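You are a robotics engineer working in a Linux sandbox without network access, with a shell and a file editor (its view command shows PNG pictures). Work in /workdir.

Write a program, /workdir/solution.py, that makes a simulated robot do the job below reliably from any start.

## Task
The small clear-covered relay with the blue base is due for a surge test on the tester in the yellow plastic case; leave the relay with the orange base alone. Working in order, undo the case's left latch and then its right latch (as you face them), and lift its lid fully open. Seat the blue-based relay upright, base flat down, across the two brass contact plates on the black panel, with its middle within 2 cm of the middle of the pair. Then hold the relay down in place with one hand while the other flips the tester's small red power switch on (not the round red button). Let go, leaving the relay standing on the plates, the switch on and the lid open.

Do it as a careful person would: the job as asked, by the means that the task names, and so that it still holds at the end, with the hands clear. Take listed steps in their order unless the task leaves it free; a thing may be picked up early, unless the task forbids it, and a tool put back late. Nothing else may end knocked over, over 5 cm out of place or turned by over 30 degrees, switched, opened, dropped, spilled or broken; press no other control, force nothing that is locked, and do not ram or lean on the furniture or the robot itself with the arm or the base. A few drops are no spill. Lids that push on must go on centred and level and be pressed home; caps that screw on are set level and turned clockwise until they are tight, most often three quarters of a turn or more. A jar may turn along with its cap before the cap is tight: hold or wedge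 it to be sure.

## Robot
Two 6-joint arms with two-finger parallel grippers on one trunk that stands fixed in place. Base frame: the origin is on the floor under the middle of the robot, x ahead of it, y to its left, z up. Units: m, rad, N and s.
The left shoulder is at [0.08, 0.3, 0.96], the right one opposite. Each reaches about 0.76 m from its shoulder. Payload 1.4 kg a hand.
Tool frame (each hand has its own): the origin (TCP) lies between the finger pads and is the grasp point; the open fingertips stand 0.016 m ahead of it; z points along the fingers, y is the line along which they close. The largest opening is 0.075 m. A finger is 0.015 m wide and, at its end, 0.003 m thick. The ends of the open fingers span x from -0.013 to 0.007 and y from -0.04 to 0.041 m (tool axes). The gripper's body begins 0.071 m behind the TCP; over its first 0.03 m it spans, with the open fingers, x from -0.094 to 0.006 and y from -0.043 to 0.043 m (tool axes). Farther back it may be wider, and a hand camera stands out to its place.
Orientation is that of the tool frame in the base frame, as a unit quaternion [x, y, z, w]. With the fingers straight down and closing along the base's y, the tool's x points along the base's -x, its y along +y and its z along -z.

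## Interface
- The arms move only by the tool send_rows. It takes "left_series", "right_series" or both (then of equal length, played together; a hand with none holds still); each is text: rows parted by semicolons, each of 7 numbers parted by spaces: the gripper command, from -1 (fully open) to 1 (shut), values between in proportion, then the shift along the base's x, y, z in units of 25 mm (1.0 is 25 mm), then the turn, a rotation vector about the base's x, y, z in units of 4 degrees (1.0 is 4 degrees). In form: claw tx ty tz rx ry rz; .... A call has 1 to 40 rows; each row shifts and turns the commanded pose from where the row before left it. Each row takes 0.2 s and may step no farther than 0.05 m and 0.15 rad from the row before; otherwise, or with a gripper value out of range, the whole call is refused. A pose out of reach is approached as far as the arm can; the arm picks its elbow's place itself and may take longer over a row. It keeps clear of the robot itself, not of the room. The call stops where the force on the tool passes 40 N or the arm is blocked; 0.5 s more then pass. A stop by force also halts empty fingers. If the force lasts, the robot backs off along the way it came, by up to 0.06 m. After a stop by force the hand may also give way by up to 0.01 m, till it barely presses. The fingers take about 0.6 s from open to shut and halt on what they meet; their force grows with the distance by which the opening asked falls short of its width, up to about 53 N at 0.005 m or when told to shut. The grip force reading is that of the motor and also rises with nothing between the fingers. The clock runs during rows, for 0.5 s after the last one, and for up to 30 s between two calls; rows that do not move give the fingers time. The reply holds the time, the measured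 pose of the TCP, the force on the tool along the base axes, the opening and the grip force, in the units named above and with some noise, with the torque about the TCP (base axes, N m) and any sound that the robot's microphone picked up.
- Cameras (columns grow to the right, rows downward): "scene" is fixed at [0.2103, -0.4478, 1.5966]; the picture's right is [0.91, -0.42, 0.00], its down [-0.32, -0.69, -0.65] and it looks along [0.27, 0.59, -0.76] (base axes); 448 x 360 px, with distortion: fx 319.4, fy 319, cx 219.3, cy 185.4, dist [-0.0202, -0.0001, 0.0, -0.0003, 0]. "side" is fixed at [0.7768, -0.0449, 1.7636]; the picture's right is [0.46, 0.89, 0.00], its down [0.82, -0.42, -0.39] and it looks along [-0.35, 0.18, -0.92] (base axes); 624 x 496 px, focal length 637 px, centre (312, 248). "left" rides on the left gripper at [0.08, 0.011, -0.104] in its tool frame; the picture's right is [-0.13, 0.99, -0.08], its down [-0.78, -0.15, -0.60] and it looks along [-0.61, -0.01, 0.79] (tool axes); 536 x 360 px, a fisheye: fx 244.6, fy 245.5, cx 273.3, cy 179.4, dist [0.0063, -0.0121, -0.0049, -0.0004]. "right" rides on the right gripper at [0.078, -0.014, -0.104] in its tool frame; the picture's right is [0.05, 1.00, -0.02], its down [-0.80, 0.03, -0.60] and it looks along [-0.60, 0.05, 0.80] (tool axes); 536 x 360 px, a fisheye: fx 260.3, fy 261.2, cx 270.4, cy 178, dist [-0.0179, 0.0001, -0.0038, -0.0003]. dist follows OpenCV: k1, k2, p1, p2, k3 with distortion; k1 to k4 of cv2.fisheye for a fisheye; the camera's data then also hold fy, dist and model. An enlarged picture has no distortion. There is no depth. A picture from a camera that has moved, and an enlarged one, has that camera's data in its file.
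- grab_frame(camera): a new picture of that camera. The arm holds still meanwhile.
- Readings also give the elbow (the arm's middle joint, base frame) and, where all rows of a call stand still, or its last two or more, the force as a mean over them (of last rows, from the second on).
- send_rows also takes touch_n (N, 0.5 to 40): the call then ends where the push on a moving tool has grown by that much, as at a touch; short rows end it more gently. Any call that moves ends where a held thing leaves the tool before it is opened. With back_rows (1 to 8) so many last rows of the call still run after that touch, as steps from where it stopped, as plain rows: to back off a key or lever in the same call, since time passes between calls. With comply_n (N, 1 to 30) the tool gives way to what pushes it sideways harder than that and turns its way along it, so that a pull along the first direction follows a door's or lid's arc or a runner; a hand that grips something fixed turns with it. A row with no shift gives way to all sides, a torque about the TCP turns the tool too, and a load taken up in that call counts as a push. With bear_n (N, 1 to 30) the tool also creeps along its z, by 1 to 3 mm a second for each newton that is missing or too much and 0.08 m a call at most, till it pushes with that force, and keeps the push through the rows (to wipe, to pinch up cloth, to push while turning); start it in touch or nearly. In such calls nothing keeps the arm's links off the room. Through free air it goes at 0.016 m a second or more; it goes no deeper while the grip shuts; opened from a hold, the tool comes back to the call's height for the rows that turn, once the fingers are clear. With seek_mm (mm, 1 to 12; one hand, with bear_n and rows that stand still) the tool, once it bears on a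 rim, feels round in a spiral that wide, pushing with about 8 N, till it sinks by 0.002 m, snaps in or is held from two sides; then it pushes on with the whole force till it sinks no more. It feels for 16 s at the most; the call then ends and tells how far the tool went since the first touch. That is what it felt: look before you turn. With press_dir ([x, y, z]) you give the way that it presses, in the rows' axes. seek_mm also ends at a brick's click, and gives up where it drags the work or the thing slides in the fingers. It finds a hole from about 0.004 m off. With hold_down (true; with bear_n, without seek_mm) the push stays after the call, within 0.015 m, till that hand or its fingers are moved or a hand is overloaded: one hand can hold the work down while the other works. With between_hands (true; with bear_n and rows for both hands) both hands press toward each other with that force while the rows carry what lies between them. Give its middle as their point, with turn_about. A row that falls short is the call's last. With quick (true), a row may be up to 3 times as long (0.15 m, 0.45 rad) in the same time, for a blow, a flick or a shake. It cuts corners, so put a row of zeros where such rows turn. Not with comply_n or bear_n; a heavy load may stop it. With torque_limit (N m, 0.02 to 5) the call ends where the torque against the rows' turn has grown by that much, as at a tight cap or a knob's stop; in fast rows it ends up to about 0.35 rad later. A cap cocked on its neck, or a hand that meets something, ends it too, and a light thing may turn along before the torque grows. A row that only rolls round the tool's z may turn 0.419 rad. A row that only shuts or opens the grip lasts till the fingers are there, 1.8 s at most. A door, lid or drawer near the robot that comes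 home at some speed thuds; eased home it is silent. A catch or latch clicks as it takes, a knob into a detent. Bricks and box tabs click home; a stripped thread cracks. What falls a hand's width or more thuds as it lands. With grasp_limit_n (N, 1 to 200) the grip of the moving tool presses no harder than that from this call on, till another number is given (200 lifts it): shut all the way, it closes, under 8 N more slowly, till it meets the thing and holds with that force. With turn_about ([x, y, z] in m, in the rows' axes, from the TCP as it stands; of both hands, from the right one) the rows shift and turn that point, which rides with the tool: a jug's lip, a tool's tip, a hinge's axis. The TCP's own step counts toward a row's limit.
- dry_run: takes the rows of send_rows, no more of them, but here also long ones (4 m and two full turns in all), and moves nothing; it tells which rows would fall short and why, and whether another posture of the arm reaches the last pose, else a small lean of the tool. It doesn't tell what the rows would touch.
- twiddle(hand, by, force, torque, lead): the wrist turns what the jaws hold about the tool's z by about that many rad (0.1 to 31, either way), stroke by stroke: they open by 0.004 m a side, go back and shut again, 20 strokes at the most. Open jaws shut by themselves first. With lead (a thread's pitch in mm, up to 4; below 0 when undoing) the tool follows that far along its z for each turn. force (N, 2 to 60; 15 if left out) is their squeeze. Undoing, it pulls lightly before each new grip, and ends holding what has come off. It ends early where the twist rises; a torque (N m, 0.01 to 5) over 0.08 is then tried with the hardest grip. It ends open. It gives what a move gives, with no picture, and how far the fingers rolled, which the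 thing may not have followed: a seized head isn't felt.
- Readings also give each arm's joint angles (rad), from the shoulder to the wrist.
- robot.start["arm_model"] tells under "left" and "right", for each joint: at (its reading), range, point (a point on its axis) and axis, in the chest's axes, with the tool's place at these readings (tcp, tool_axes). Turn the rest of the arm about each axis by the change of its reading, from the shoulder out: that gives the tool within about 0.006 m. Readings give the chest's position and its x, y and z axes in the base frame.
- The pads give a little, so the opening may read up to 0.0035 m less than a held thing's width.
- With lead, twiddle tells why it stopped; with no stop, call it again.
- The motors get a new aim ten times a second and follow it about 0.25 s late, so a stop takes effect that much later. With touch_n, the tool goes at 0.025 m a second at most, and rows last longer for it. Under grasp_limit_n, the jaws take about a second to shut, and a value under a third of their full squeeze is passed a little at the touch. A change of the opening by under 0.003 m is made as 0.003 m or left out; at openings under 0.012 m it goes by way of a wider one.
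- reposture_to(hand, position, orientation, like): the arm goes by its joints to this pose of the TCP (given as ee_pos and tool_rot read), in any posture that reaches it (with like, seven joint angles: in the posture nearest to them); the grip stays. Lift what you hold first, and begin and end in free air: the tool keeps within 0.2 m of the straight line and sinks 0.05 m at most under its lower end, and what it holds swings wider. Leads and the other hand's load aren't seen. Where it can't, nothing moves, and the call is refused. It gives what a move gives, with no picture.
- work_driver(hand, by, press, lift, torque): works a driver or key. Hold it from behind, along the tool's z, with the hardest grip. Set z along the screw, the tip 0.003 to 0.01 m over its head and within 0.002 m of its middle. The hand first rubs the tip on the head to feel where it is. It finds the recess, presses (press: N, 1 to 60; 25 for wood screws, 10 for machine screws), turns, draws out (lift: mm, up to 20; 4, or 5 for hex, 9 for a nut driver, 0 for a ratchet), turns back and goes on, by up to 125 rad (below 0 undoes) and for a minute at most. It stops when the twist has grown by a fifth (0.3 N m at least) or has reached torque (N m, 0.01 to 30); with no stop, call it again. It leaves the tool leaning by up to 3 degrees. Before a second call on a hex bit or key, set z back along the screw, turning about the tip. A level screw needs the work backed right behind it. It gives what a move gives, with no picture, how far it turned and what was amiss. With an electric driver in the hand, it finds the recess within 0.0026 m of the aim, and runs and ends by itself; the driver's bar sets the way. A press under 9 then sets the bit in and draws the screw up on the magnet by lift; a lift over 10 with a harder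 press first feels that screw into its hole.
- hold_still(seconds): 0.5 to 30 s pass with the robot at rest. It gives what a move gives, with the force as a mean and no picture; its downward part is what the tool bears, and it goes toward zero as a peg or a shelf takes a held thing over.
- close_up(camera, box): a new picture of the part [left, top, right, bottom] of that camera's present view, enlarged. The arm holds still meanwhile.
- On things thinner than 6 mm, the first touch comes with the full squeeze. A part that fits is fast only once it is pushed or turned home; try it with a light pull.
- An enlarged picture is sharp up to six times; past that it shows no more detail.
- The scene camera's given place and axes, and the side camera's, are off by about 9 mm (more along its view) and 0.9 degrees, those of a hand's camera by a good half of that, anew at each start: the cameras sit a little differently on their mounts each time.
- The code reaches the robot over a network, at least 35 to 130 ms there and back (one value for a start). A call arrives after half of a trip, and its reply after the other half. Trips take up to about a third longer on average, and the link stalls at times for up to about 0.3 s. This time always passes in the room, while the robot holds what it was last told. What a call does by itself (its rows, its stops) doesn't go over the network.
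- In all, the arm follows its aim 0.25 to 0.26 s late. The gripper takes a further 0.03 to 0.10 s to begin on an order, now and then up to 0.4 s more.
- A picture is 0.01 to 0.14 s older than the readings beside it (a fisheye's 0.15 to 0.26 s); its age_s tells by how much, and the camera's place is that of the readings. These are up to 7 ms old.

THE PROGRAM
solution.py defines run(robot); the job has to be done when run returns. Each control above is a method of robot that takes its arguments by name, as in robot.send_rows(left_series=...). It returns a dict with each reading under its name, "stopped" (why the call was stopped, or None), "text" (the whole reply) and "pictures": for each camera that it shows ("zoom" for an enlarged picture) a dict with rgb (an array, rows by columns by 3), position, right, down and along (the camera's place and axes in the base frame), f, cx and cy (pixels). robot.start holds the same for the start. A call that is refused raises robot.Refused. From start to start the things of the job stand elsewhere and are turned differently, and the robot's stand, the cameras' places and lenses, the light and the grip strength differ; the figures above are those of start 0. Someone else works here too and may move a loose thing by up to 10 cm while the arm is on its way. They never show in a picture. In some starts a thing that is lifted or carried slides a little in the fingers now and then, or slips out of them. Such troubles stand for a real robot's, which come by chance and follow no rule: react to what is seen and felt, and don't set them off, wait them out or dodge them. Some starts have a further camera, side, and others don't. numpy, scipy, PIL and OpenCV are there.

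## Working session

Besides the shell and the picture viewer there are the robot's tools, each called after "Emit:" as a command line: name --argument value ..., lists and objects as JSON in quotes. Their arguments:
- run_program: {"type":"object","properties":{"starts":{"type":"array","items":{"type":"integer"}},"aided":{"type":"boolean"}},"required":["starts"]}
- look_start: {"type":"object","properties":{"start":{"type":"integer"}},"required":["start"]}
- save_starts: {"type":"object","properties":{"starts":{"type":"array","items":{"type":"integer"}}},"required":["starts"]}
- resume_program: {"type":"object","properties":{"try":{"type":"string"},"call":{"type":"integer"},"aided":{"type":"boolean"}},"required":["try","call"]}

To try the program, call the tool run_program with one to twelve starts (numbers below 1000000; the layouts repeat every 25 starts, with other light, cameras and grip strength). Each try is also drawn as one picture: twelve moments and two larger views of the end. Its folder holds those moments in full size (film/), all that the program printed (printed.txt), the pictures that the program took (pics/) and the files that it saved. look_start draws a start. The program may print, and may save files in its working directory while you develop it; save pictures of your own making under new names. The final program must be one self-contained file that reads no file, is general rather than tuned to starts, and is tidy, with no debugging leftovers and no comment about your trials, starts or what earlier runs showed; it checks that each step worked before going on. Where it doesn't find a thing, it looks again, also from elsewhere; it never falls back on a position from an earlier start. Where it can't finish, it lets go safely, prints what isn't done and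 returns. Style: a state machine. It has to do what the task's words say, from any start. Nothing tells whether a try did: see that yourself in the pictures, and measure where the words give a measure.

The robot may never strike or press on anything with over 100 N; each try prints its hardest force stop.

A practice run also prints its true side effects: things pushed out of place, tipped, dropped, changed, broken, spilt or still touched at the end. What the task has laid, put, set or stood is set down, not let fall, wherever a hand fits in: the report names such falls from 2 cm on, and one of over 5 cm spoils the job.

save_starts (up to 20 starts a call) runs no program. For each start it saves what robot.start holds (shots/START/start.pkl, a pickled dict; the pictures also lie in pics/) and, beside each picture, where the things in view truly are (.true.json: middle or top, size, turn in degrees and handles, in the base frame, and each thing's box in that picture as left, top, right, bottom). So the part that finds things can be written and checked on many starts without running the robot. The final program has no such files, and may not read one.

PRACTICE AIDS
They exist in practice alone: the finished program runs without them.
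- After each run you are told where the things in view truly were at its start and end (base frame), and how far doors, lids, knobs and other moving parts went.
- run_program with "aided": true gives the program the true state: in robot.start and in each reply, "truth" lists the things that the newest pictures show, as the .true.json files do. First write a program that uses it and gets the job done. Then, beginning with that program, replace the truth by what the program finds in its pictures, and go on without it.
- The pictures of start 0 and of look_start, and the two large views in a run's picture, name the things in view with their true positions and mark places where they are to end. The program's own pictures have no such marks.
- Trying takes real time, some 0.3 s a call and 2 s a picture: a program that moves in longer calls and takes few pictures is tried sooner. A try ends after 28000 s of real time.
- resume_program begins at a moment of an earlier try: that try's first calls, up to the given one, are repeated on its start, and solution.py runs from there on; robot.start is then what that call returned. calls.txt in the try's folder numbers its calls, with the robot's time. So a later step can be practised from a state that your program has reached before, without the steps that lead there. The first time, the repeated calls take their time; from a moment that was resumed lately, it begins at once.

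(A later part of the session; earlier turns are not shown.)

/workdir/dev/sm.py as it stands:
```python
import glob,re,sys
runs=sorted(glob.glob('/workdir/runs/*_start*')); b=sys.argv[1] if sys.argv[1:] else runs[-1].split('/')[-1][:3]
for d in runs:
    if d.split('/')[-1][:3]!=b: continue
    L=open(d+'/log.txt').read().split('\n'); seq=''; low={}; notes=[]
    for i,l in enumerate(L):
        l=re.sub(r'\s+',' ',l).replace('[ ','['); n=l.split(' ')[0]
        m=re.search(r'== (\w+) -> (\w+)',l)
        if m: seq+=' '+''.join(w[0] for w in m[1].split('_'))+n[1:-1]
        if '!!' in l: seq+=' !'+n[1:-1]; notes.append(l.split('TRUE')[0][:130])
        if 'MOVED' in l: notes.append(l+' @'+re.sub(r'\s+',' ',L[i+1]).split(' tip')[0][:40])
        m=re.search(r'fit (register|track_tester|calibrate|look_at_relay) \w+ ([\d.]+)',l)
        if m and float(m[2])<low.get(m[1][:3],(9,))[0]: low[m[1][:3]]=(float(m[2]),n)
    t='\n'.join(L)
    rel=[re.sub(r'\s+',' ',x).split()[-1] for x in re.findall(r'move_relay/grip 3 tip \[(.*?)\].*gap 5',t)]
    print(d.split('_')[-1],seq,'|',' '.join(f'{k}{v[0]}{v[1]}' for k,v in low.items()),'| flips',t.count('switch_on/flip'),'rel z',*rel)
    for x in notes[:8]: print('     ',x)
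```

Emit:
run_program --starts '[102,100,104,109,112,115,119,122]' --aided true

```text
start 102: the program ran to its end; ended at 528 s after 206 calls; force stops 0; side effects: the hand isn't clear of relay a; picture: runs/032_start102/film.png
truly, at the start (base frame, m): surge counter tester left latch middle [0.488, 0.073, 0.851], turned to 0.0 degrees (shut 0.0, open 168.0); surge counter tester right latch middle [0.61, -0.083, 0.851], turned to 0.0 degrees (shut 0.0, open 168.0); surge counter tester lid middle [0.646, 0.071, 0.877], turned to -0.0 degrees (shut 0.0, open 105.0); 24 volt relay middle [0.4, -0.076, 0.774], turned -115.0 degrees; 110 volt relay middle [0.518, -0.223, 0.774], turned -141.0 degrees; deep black case left latch middle [0.534, -0.389, 0.966], turned to 0.0 degrees (shut 0.0, open 168.0); surge counter tester middle [0.629, 0.057, 0.795], turned -52.0 degrees; deep black case left handle middle [0.66, -0.24, 0.849], turned to -0.0 degrees (shut 0.0, open 90.0)
truly, at the end (base frame, m): surge counter tester left latch middle [0.507, 0.075, 0.775], turned to 168.0 degrees (shut 0.0, open 168.0); surge counter tester right latch middle [0.64, -0.071, 0.775], turned to 168.0 degrees (shut 0.0, open 168.0); surge counter tester lid middle [0.797, 0.204, 0.947], turned to 105.0 degrees (shut 0.0, open 105.0); 24 volt relay middle [0.588, -0.017, 0.839], turned -138.0 degrees; counter tester contact pad top [0.719, 0.033, 0.829], turned -48.0 degrees; surge counter tester power switch middle [0.573, 0.137, 0.84], turned to -18.0 degrees (shut -18.0, open 18.0); surge counter tester fire button middle [0.609, 0.088, 0.832], slid to -0.0 (shut 0.0, open 0.004); surge counter tester middle [0.653, 0.074, 0.795], turned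 -48.0 degrees; 110 volt relay middle [0.518, -0.223, 0.774], turned -141.0 degrees; deep black case left handle middle [0.66, -0.24, 0.849], turned to -0.0 degrees (shut 0.0, open 90.0); deep black case left latch middle [0.534, -0.389, 0.966], turned to 0.0 degrees (shut 0.0, open 168.0)
truly, parts that move: surge counter tester left latch turns from 0 (shut) to 168 (open) degrees: 0 at the start, 0 to 168 on the way, 168 at the end; surge counter tester right latch turns from 0 (shut) to 168 (open) degrees: 0 at the start, 0 to 168 on the way, 168 at the end; surge counter tester lid turns from 0 (shut) to 105 (open) degrees: -0 at the start, -0 to 105 on the way, 105 at the end; deep black case left latch turns from 0 (shut) to 168 (open) degrees: 0 at the start, 0 to 0 on the way, 0 at the end; deep black case left handle turns from 0 (shut) to 90 (open) degrees: -0 at the start, -0 to -0 on the way, -0 at the end; deep black case lid turns from 0 (shut) to 100 (open) degrees: -0 at the start, -0 to -0 on the way, -0 at the end; surge counter tester power switch turns from -18 (shut) to 18 (open) degrees: -18 at the start, -18 to -18 on the way, -18 at the end; surge counter tester fire button slides from 0 (shut) to 4 (open) mm: -0 at the start, -0 to -0 on the way, -0 at the end
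Setback in seating the relay on the plates: practice drop.
Setback in seating the relay on the plates: the relay with the blue base isn't in sight.
Setback in seating the relay on the plates: the relay isn't where it was.
Setback in setting the relay aside: the fingers missed the handle.
Setback in setting the relay aside: the fingers missed the handle.
Setback in setting the relay aside: the fingers missed the handle.
aborted
calls 207 cpu 239

start 100: the program ran to its end; ended at 276 s after 130 calls; force stops 0; side effects: none; picture: runs/032_start100/film.png
truly, at the start (base frame, m): surge counter tester left latch middle [0.521, 0.219, 0.86], turned to 0.0 degrees (shut 0.0, open 168.0); surge counter tester right latch middle [0.59, 0.034, 0.86], turned to 0.0 degrees (shut 0.0, open 168.0); surge counter tester lid middle [0.671, 0.17, 0.886], turned to -0.0 degrees (shut 0.0, open 105.0); 24 volt relay middle [0.526, -0.088, 0.783], turned -70.0 degrees; 110 volt relay middle [0.639, -0.147, 0.783], turned -128.0 degrees; deep black case left latch middle [0.694, -0.305, 0.975], turned to 0.0 degrees (shut 0.0, open 168.0); surge counter tester middle [0.651, 0.162, 0.804], turned -70.0 degrees; deep black case left handle middle [0.782, -0.131, 0.858], turned to -0.0 degrees (shut 0.0, open 90.0)
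truly, at the end (base frame, m): surge counter tester left latch middle [0.485, 0.215, 0.784], turned to 168.0 degrees (shut 0.0, open 168.0); surge counter tester right latch middle [0.554, 0.029, 0.784], turned to 168.0 degrees (shut 0.0, open 168.0); surge counter tester lid middle [0.802, 0.226, 0.955], turned to 105.0 degrees (shut 0.0, open 105.0); 24 volt relay middle [0.672, 0.095, 0.867], turned -109.0 degrees; counter tester contact pad top [0.666, 0.096, 0.838], turned -70.0 degrees; surge counter tester fire button middle [0.584, 0.188, 0.841], slid to -0.0 (shut 0.0, open 0.004); surge counter tester middle [0.62, 0.159, 0.804], turned -70.0 degrees; deep black case left latch middle [0.694, -0.305, 0.975], turned to 0.0 degrees (shut 0.0, open 168.0)
truly, parts that move: surge counter tester left latch turns from 0 (shut) to 168 (open) degrees: 0 at the start, 0 to 168 on the way, 168 at the end; surge counter tester right latch turns from 0 (shut) to 168 (open) degrees: 0 at the start, 0 to 168 on the way, 168 at the end; surge counter tester lid turns from 0 (shut) to 105 (open) degrees: -0 at the start, -0 to 105 on the way, 105 at the end; deep black case left latch turns from 0 (shut) to 168 (open) degrees: 0 at the start, 0 to 0 on the way, 0 at the end; deep black case left handle turns from 0 (shut) to 90 (open) degrees: -0 at the start, -0 to -0 on the way, -0 at the end; surge counter tester power switch turns from -18 (shut) to 18 (open) degrees: -18 at the start, -18 to -18 on the way, -18 at the end; surge counter tester fire button slides from 0 (shut) to 4 (open) mm: -0 at the start, -0 to -0 on the way, -0 at the end
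The lid's swing ended early: the left arm was stopped: stopped in row 14 (left hand): the held thing left the tool; the commanded pose is now the measured one.
Setback in seating the relay on the plates: practice drop.
aborted
calls 131 cpu 92

start 104: the program ran to its end; ended at 245 s after 111 calls; force stops 0; side effects: none; picture: runs/032_start104/film.png
truly, at the start (base frame, m): surge counter tester left latch middle [0.512, -0.263, 0.863], turned to 0.0 degrees (shut 0.0, open 168.0); surge counter tester right latch middle [0.438, -0.447, 0.863], turned to 0.0 degrees (shut 0.0, open 168.0); surge counter tester lid middle [0.589, -0.401, 0.889], turned to -0.0 degrees (shut 0.0, open 105.0); 24 volt relay middle [0.229, -0.399, 0.786], turned 172.0 degrees; flat black case right latch middle [0.595, 0.336, 0.881], turned to 0.0 degrees (shut 0.0, open 168.0); surge counter tester middle [0.569, -0.393, 0.807], turned -112.0 degrees; 110 volt relay middle [0.323, -0.566, 0.786], turned -180.0 degrees; flat black case handle middle [0.625, 0.518, 0.798], turned to -0.0 degrees (shut 0.0, open 90.0); deep black case left handle middle [0.424, -0.668, 0.861], turned to -0.0 degrees (shut 0.0, open 90.0)
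truly, at the end (base frame, m): surge counter tester left latch middle [0.509, -0.262, 0.787], turned to 168.0 degrees (shut 0.0, open 168.0); surge counter tester right latch middle [0.435, -0.446, 0.787], turned to 168.0 degrees (shut 0.0, open 168.0); surge counter tester lid middle [0.752, -0.466, 0.958], turned to 105.0 degrees (shut 0.0, open 105.0); 24 volt relay middle [0.566, -0.473, 0.87], turned -120.0 degrees; counter tester contact pad top [0.563, -0.471, 0.841], turned -112.0 degrees; surge counter tester power switch middle [0.593, -0.295, 0.852], turned to -18.0 degrees (shut -18.0, open 18.0); surge counter tester fire button middle [0.565, -0.348, 0.844], slid to -0.0 (shut 0.0, open 0.004); 110 volt relay middle [0.323, -0.566, 0.786], turned -180.0 degrees; deep black case left latch middle [0.233, -0.707, 0.978], turned to 0.0 degrees (shut 0.0, open 168.0); deep black case left handle middle [0.424, -0.668, 0.861], turned to -0.0 degrees (shut 0.0, open 90.0); surge counter tester middle [0.571, -0.394, 0.807], turned -112.0 degrees; flat black case right latch middle [0.595, 0.336, 0.881], turned to 0.0 degrees (shut 0.0, open 168.0)
truly, parts that move: surge counter tester left latch turns from 0 (shut) to 168 (open) degrees: 0 at the start, 0 to 168 on the way, 168 at the end; surge counter tester right latch turns from 0 (shut) to 168 (open) degrees: 0 at the start, 0 to 168 on the way, 168 at the end; surge counter tester lid turns from 0 (shut) to 105 (open) degrees: -0 at the start, -0 to 105 on the way, 105 at the end; flat black case right latch turns from 0 (shut) to 168 (open) degrees: 0 at the start, 0 to 0 on the way, 0 at the end; flat black case handle turns from 0 (shut) to 90 (open) degrees: -0 at the start, -0 to -0 on the way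, -0 at the end; deep black case left handle turns from 0 (shut) to 90 (open) degrees: -0 at the start, -0 to -0 on the way, -0 at the end; deep black case left latch turns from 0 (shut) to 168 (open) degrees: 0 at the start, 0 to 0 on the way, 0 at the end; surge counter tester power switch turns from -18 (shut) to 18 (open) degrees: -18 at the start, -18 to -18 on the way, -18 at the end
Setback in seating the relay on the plates: practice drop.
aborted
calls 112 cpu 75

start 109: the program ran to its end; ended at 409 s after 175 calls; force stops 0; side effects: none; picture: runs/032_start109/film.png
truly, at the start (base frame, m): surge counter tester left latch middle [0.446, 0.019, 0.858], turned to 0.0 degrees (shut 0.0, open 168.0); surge counter tester right latch middle [0.564, -0.14, 0.858], turned to 0.0 degrees (shut 0.0, open 168.0); surge counter tester lid middle [0.603, 0.013, 0.884], turned to -0.0 degrees (shut 0.0, open 105.0); 24 volt relay middle [0.441, -0.143, 0.781], turned -71.0 degrees; 110 volt relay middle [0.504, -0.248, 0.781], turned -139.0 degrees; deep black case left latch middle [0.527, -0.413, 0.973], turned to 0.0 degrees (shut 0.0, open 168.0); deep black case left handle middle [0.647, -0.259, 0.856], turned to -0.0 degrees (shut 0.0, open 90.0); surge counter tester middle [0.586, 0.0, 0.802], turned -53.0 degrees
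truly, at the end (base frame, m): surge counter tester left latch middle [0.43, 0.01, 0.782], turned to 168.0 degrees (shut 0.0, open 168.0); surge counter tester right latch middle [0.544, -0.152, 0.782], turned to 168.0 degrees (shut 0.0, open 168.0); surge counter tester lid middle [0.733, 0.103, 0.954], turned to 105.0 degrees (shut 0.0, open 105.0); 24 volt relay middle [0.635, -0.057, 0.865], turned -79.0 degrees; counter tester contact pad top [0.635, -0.058, 0.836], turned -55.0 degrees; surge counter tester power switch middle [0.502, 0.062, 0.847], turned to -18.0 degrees (shut -18.0, open 18.0); deep black case left latch middle [0.527, -0.413, 0.973], turned to 0.0 degrees (shut 0.0, open 168.0); 110 volt relay middle [0.504, -0.248, 0.781], turned -139.0 degrees; surge counter tester fire button middle [0.532, 0.01, 0.839], slid to -0.0 (shut 0.0, open 0.004); deep black case left handle middle [0.647, -0.259, 0.856], turned to -0.0 degrees (shut 0.0, open 90.0)
truly, parts that move: surge counter tester left latch turns from 0 (shut) to 168 (open) degrees: 0 at the start, 0 to 168 on the way, 168 at the end; surge counter tester right latch turns from 0 (shut) to 168 (open) degrees: 0 at the start, 0 to 168 on the way, 168 at the end; surge counter tester lid turns from 0 (shut) to 105 (open) degrees: -0 at the start, -0 to 105 on the way, 105 at the end; deep black case left latch turns from 0 (shut) to 168 (open) degrees: 0 at the start, 0 to 0 on the way, 0 at the end; deep black case left handle turns from 0 (shut) to 90 (open) degrees: -0 at the start, -0 to -0 on the way, -0 at the end; deep black case lid turns from 0 (shut) to 100 (open) degrees: -0 at the start, -0 to -0 on the way, -0 at the end; surge counter tester power switch turns from -18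 (shut) to 18 (open) degrees: -18 at the start, -18 to -18 on the way, -18 at the end; surge counter tester fire button slides from 0 (shut) to 4 (open) mm: -0 at the start, -0 to -0 on the way, -0 at the end
The lid's swing ended early: the left arm was stopped: stopped in row 30 (left hand): the held thing left the tool; the commanded pose is now the measured one.
The lid's swing ended early: the left arm was stopped: stopped in row 38 (left hand): the held thing left the tool; the commanded pose is now the measured one.
Setback in seating the relay on the plates: practice drop.
aborted
calls 176 cpu 146

start 112: the program ran to its end; ended at 321 s after 149 calls; force stops 0; side effects: the hand isn't clear of relay a; picture: runs/032_start112/film.png
truly, at the start (base frame, m): surge counter tester left latch middle [0.456, 0.127, 0.863], turned to 0.0 degrees (shut 0.0, open 168.0); surge counter tester right latch middle [0.591, -0.019, 0.863], turned to 0.0 degrees (shut 0.0, open 168.0); surge counter tester lid middle [0.614, 0.138, 0.888], turned to -0.0 degrees (shut 0.0, open 105.0); 24 volt relay middle [0.503, -0.112, 0.785], turned -94.0 degrees; deep black case left latch middle [0.61, -0.314, 0.978], turned to 0.0 degrees (shut 0.0, open 168.0); 110 volt relay middle [0.568, -0.153, 0.785], turned -133.0 degrees; surge counter tester middle [0.598, 0.123, 0.806], turned -47.0 degrees; deep black case left handle middle [0.712, -0.147, 0.861], turned to -0.0 degrees (shut 0.0, open 90.0)
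truly, at the end (base frame, m): surge counter tester left latch middle [0.456, 0.126, 0.787], turned to 168.0 degrees (shut 0.0, open 168.0); surge counter tester right latch middle [0.591, -0.019, 0.787], turned to 168.0 degrees (shut 0.0, open 168.0); surge counter tester lid middle [0.744, 0.258, 0.958], turned to 105.0 degrees (shut 0.0, open 105.0); 24 volt relay middle [0.476, -0.1, 0.785], turned 166.0 degrees; counter tester contact pad top [0.668, 0.086, 0.84], turned -47.0 degrees; surge counter tester power switch middle [0.521, 0.188, 0.852], turned to -18.0 degrees (shut -18.0, open 18.0); 110 volt relay middle [0.568, -0.153, 0.785], turned -133.0 degrees; surge counter tester fire button middle [0.557, 0.139, 0.844], slid to -0.0 (shut 0.0, open 0.004); deep black case left handle middle [0.712, -0.147, 0.861], turned to -0.0 degrees (shut 0.0, open 90.0); surge counter tester middle [0.601, 0.126, 0.806], turned -47.0 degrees; deep black case left latch middle [0.61, -0.314, 0.978], turned to 0.0 degrees (shut 0.0, open 168.0)
truly, parts that move: surge counter tester left latch turns from 0 (shut) to 168 (open) degrees: 0 at the start, 0 to 168 on the way, 168 at the end; surge counter tester right latch turns from 0 (shut) to 168 (open) degrees: 0 at the start, 0 to 168 on the way, 168 at the end; surge counter tester lid turns from 0 (shut) to 105 (open) degrees: -0 at the start, -0 to 105 on the way, 105 at the end; deep black case left latch turns from 0 (shut) to 168 (open) degrees: 0 at the start, 0 to 0 on the way, 0 at the end; deep black case left handle turns from 0 (shut) to 90 (open) degrees: -0 at the start, -0 to -0 on the way, -0 at the end; deep black case lid turns from 0 (shut) to 100 (open) degrees: -0 at the start, -0 to -0 on the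 way, -0 at the end; surge counter tester power switch turns from -18 (shut) to 18 (open) degrees: -18 at the start, -18 to -18 on the way, -18 at the end; surge counter tester fire button slides from 0 (shut) to 4 (open) mm: -0 at the start, -0 to -0 on the way, -0 at the end
Setback in seating the relay on the plates: the relay has moved.
Setback in seating the relay on the plates: the relay has moved.
Setback in seating the relay on the plates: practice drop.
Setback in seating the relay on the plates: the relay has moved.
Setback in seating the relay on the plates: the relay has moved.
Setback in seating the relay on the plates: the relay has moved.
aborted
calls 150 cpu 117

start 115: the program ran to its end; ended at 535 s after 207 calls; force stops 0; side effects: none; picture: runs/032_start115/film.png
truly, at the start (base frame, m): surge counter tester left latch middle [0.488, 0.11, 0.85], turned to 0.0 degrees (shut 0.0, open 168.0); surge counter tester right latch middle [0.518, -0.085, 0.85], turned to 0.0 degrees (shut 0.0, open 168.0); surge counter tester lid middle [0.624, 0.031, 0.876], turned to -0.0 degrees (shut 0.0, open 105.0); 24 volt relay middle [0.367, -0.003, 0.773], turned -143.0 degrees; 110 volt relay middle [0.54, -0.247, 0.773], turned -137.0 degrees; deep black case left latch middle [0.569, -0.411, 0.965], turned to 0.0 degrees (shut 0.0, open 168.0); deep black case left handle middle [0.683, -0.252, 0.848], turned to -0.0 degrees (shut 0.0, open 90.0); surge counter tester middle [0.603, 0.028, 0.794], turned -81.0 degrees; deep black case middle [0.793, -0.467, 0.851], turned -63.0 degrees; deep black case lid middle [0.792, -0.468, 1.012], turned to -0.0 degrees (shut 0.0, open 100.0)
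truly, at the end (base frame, m): surge counter tester left latch middle [0.469, 0.107, 0.774], turned to 168.0 degrees (shut 0.0, open 168.0); surge counter tester right latch middle [0.494, -0.089, 0.774], turned to 168.0 degrees (shut 0.0, open 168.0); surge counter tester lid middle [0.78, 0.048, 0.946], turned to 105.0 degrees (shut 0.0, open 105.0); 24 volt relay middle [0.619, -0.048, 0.857], turned -178.0 degrees; counter tester contact pad top [0.619, -0.049, 0.828], turned -83.0 degrees; surge counter tester power switch middle [0.558, 0.12, 0.839], turned to -18.0 degrees (shut -18.0, open 18.0); deep black case left latch middle [0.569, -0.411, 0.965], turned to 0.0 degrees (shut 0.0, open 168.0); surge counter tester fire button middle [0.559, 0.06, 0.831], slid to -0.0 (shut 0.0, open 0.004); 110 volt relay middle [0.54, -0.247, 0.773], turned -137.0 degrees
truly, parts that move: surge counter tester left latch turns from 0 (shut) to 168 (open) degrees: 0 at the start, 0 to 168 on the way, 168 at the end; surge counter tester right latch turns from 0 (shut) to 168 (open) degrees: 0 at the start, 0 to 168 on the way, 168 at the end; surge counter tester lid turns from 0 (shut) to 105 (open) degrees: -0 at the start, -0 to 105 on the way, 105 at the end; deep black case left latch turns from 0 (shut) to 168 (open) degrees: 0 at the start, 0 to 0 on the way, 0 at the end; deep black case left handle turns from 0 (shut) to 90 (open) degrees: -0 at the start, -0 to -0 on the way, -0 at the end; deep black case lid turns from 0 (shut) to 100 (open) degrees: -0 at the start, -0 to -0 on the way, -0 at the end; surge counter tester power switch turns from -18 (shut) to 18 (open) degrees: -18 at the start, -18 to -18 on the way, -18 at the end; surge counter tester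 fire button slides from 0 (shut) to 4 (open) mm: -0 at the start, -0 to -0 on the way, -0 at the end
Setback in seating the relay on the plates: practice drop.
aborted
calls 208 cpu 238

start 119: the program ran to its end; ended at 321 s after 131 calls; force stops 0; side effects: surge was pushed out of place; picture: runs/032_start119/film.png
truly, at the start (base frame, m): surge counter tester left latch middle [0.526, 0.135, 0.847], turned to 0.0 degrees (shut 0.0, open 168.0); surge counter tester right latch middle [0.626, -0.036, 0.847], turned to 0.0 degrees (shut 0.0, open 168.0); surge counter tester lid middle [0.682, 0.111, 0.873], turned to -0.0 degrees (shut 0.0, open 105.0); 24 volt relay middle [0.455, -0.142, 0.77], turned 7.0 degrees; 110 volt relay middle [0.613, -0.195, 0.77], turned -135.0 degrees; deep black case left latch middle [0.649, -0.358, 0.962], turned to 0.0 degrees (shut 0.0, open 168.0); surge counter tester middle [0.664, 0.1, 0.791], turned -60.0 degrees; deep black case left handle middle [0.756, -0.195, 0.845], turned to -0.0 degrees (shut 0.0, open 90.0); flat black case right latch middle [0.161, 0.631, 0.865], turned to 0.0 degrees (shut 0.0, open 168.0)
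truly, at the end (base frame, m): surge counter tester left latch middle [0.467, 0.149, 0.771], turned to 168.0 degrees (shut 0.0, open 168.0); surge counter tester right latch middle [0.549, -0.031, 0.771], turned to 168.0 degrees (shut 0.0, open 168.0); surge counter tester lid middle [0.782, 0.184, 0.943], turned to 105.0 degrees (shut 0.0, open 105.0); 24 volt relay middle [0.657, 0.044, 0.854], turned 89.0 degrees; counter tester contact pad top [0.656, 0.044, 0.825], turned -65.0 degrees; surge counter tester power switch middle [0.548, 0.187, 0.836], turned to -18.0 degrees (shut -18.0, open 18.0); surge counter tester fire button middle [0.567, 0.13, 0.828], slid to -0.0 (shut 0.0, open 0.004); deep black case left latch middle [0.649, -0.358, 0.962], turned to 0.0 degrees (shut 0.0, open 168.0)
truly, parts that move: surge counter tester left latch turns from 0 (shut) to 168 (open) degrees: 0 at the start, 0 to 168 on the way, 168 at the end; surge counter tester right latch turns from 0 (shut) to 168 (open) degrees: 0 at the start, 0 to 168 on the way, 168 at the end; surge counter tester lid turns from 0 (shut) to 105 (open) degrees: -0 at the start, -0 to 105 on the way, 105 at the end; deep black case left latch turns from 0 (shut) to 168 (open) degrees: 0 at the start, 0 to 0 on the way, 0 at the end; deep black case left handle turns from 0 (shut) to 90 (open) degrees: -0 at the start, -0 to -0 on the way, -0 at the end; flat black case right latch turns from 0 (shut) to 168 (open) degrees: 0 at the start, 0 to 0 on the way, 0 at the end; deep black case lid turns from 0 (shut) to 100 (open) degrees: -0 at the start, -0 to -0 on the way, -0 at the end; surge counter tester power switch turns from -18 (shut) to 18 (open) degrees: -18 at the start, -18 to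 -18 on the way, -18 at the end
Setback in seating the relay on the plates: practice drop.
aborted
calls 132 cpu 127

start 122: the program ran to its end; ended at 318 s after 133 calls; force stops 0; side effects: none; picture: runs/032_start122/film.png
truly, at the start (base frame, m): surge counter tester left latch middle [0.438, 0.161, 0.851], turned to 0.0 degrees (shut 0.0, open 168.0); surge counter tester right latch middle [0.51, -0.023, 0.851], turned to 0.0 degrees (shut 0.0, open 168.0); surge counter tester lid middle [0.589, 0.114, 0.876], turned to -0.0 degrees (shut 0.0, open 105.0); 24 volt relay middle [0.396, 0.018, 0.773], turned 81.0 degrees; deep black case left latch middle [0.548, -0.315, 0.966], turned to 0.0 degrees (shut 0.0, open 168.0); 110 volt relay middle [0.513, -0.152, 0.773], turned -135.0 degrees; surge counter tester middle [0.568, 0.106, 0.794], turned -69.0 degrees; deep black case left handle middle [0.656, -0.152, 0.849], turned to -0.0 degrees (shut 0.0, open 90.0)
truly, at the end (base frame, m): surge counter tester left latch middle [0.436, 0.16, 0.775], turned to 168.0 degrees (shut 0.0, open 168.0); surge counter tester right latch middle [0.508, -0.024, 0.775], turned to 168.0 degrees (shut 0.0, open 168.0); surge counter tester lid middle [0.752, 0.178, 0.946], turned to 105.0 degrees (shut 0.0, open 105.0); 24 volt relay middle [0.623, 0.047, 0.857], turned 120.0 degrees; counter tester contact pad top [0.619, 0.045, 0.828], turned -69.0 degrees; surge counter tester power switch middle [0.519, 0.194, 0.84], turned to -18.0 degrees (shut -18.0, open 18.0); deep black case left latch middle [0.548, -0.315, 0.966], turned to 0.0 degrees (shut 0.0, open 168.0); surge counter tester fire button middle [0.535, 0.136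, 0.832], slid to -0.0 (shut 0.0, open 0.004); 110 volt relay middle [0.513, -0.152, 0.773], turned -135.0 degrees; surge counter tester middle [0.571, 0.107, 0.794], turned -69.0 degrees; deep black case left handle middle [0.656, -0.152, 0.849], turned to -0.0 degrees (shut 0.0, open 90.0)
truly, parts that move: surge counter tester left latch turns from 0 (shut) to 168 (open) degrees: 0 at the start, 0 to 168 on the way, 168 at the end; surge counter tester right latch turns from 0 (shut) to 168 (open) degrees: 0 at the start, 0 to 168 on the way, 168 at the end; surge counter tester lid turns from 0 (shut) to 105 (open) degrees: -0 at the start, -0 to 105 on the way, 105 at the end; deep black case left latch turns from 0 (shut) to 168 (open) degrees: 0 at the start, 0 to 0 on the way, 0 at the end; deep black case left handle turns from 0 (shut) to 90 (open) degrees: -0 at the start, -0 to -0 on the way, -0 at the end; deep black case lid turns from 0 (shut) to 100 (open) degrees: -0 at the start, -0 to -0 on the way, -0 at the end; surge counter tester power switch turns from -18 (shut) to 18 (open) degrees: -18 at the start, -18 to -18 on the way, -18 at the end; surge counter tester fire button slides from 0 (shut) to 4 (open) mm: -0 at the start, -0 to -0 on the way, -0 at the end
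Setback in seating the relay on the plates: practice drop.
aborted
calls 134 cpu 132
```

```bash
cd /workdir/dev; python3 sm.py 032 | cut -c1-260; wc -l ../src/*.py
```

```text
start100  S16 LL30 RL45 OL61 SR62 BN76 !92 SR130 | cal0.36[8] reg0.26[80] tra0.71[17] loo0.69[81] | flips 0 rel z 121.5
      [92] !! SETBACK practice drop 
start102  S18 LL36 RL51 OL67 SR68 BN82 !98 !131 !151 SR169 !179 !194 !207 | cal0.53[8] reg0.19[144] tra0.72[184] loo0.75[91] | flips 0 rel z
      [98] !! SETBACK practice drop 
      [131] !! SETBACK the relay with the blue base isn't in sight 
      [151] !! SETBACK the relay isn't where it was 
      [177] MOVED relay [23.1 -131.3 94. ] tilt 20 @[177] r reach/settle 1
      [179] !! SETBACK the fingers missed the handle 
      [194] !! SETBACK the fingers missed the handle 
      [207] !! SETBACK the fingers missed the handle 
start104  S15 LL30 RL45 OL61 !76 SR111 | cal0.41[8] reg0.19[83] tra0.8[62] loo0.74[69] | flips 0 rel z 114.1
      [72] MOVED relay [132.6 -339.2 29. ] tilt 0 @[72] r move_relay/grip 3
      [76] !! SETBACK practice drop 
start109  S16 LL30 RL48 OL62 LL65 RL69 OL84 OL107 SR108 BN121 !137 SR175 | cal0.51[8] reg0.5[129] tra0.59[85] loo0.65[153] | flips 0 rel z 117.2
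      [137] !! SETBACK practice drop 
start112  S18 LL33 RL50 OL66 !74 !86 !109 !127 !138 !150 | cal0.54[12] reg0.42[97] tra0.62[35] loo0.62[138] | flips 0 rel z
      [74] !! SETBACK the relay has moved 
      [86] !! SETBACK the relay has moved 
      [109] !! SETBACK practice drop 
      [127] !! SETBACK the relay has moved 
      [138] !! SETBACK the relay has moved 
      [150] !! SETBACK the relay has moved 
start115  S18 LL34 RL53 OL70 !84 SR102 BN116 SR148 SR177 SR207 | cal0.54[12] reg0.06[99] tra0.65[118] loo0.34[157] | flips 0 rel z 91.1 25.6 118.5
      [84] !! SETBACK practice drop 
start119  S18 LL33 RL48 OL64 SR65 BN80 !95 SR130 | cal0.39[12] reg0.0[88] tra0.77[82] loo0.7[107] | flips 0 rel z 122.4
      [95] !! SETBACK practice drop 
start122  S18 LL33 RL48 OL64 !77 SR105 SR133 | cal0.43[12] reg0.35[90] tra0.85[50] loo0.62[91] | flips 0 rel z 17.2 118.6
      [77] !! SETBACK practice drop 
  139 ../src/a_geometry.py
  305 ../src/b_sight.py
  329 ../src/c_motion.py
  230 ../src/d_scene.py
  576 ../src/e_job.py
 1579 total
```

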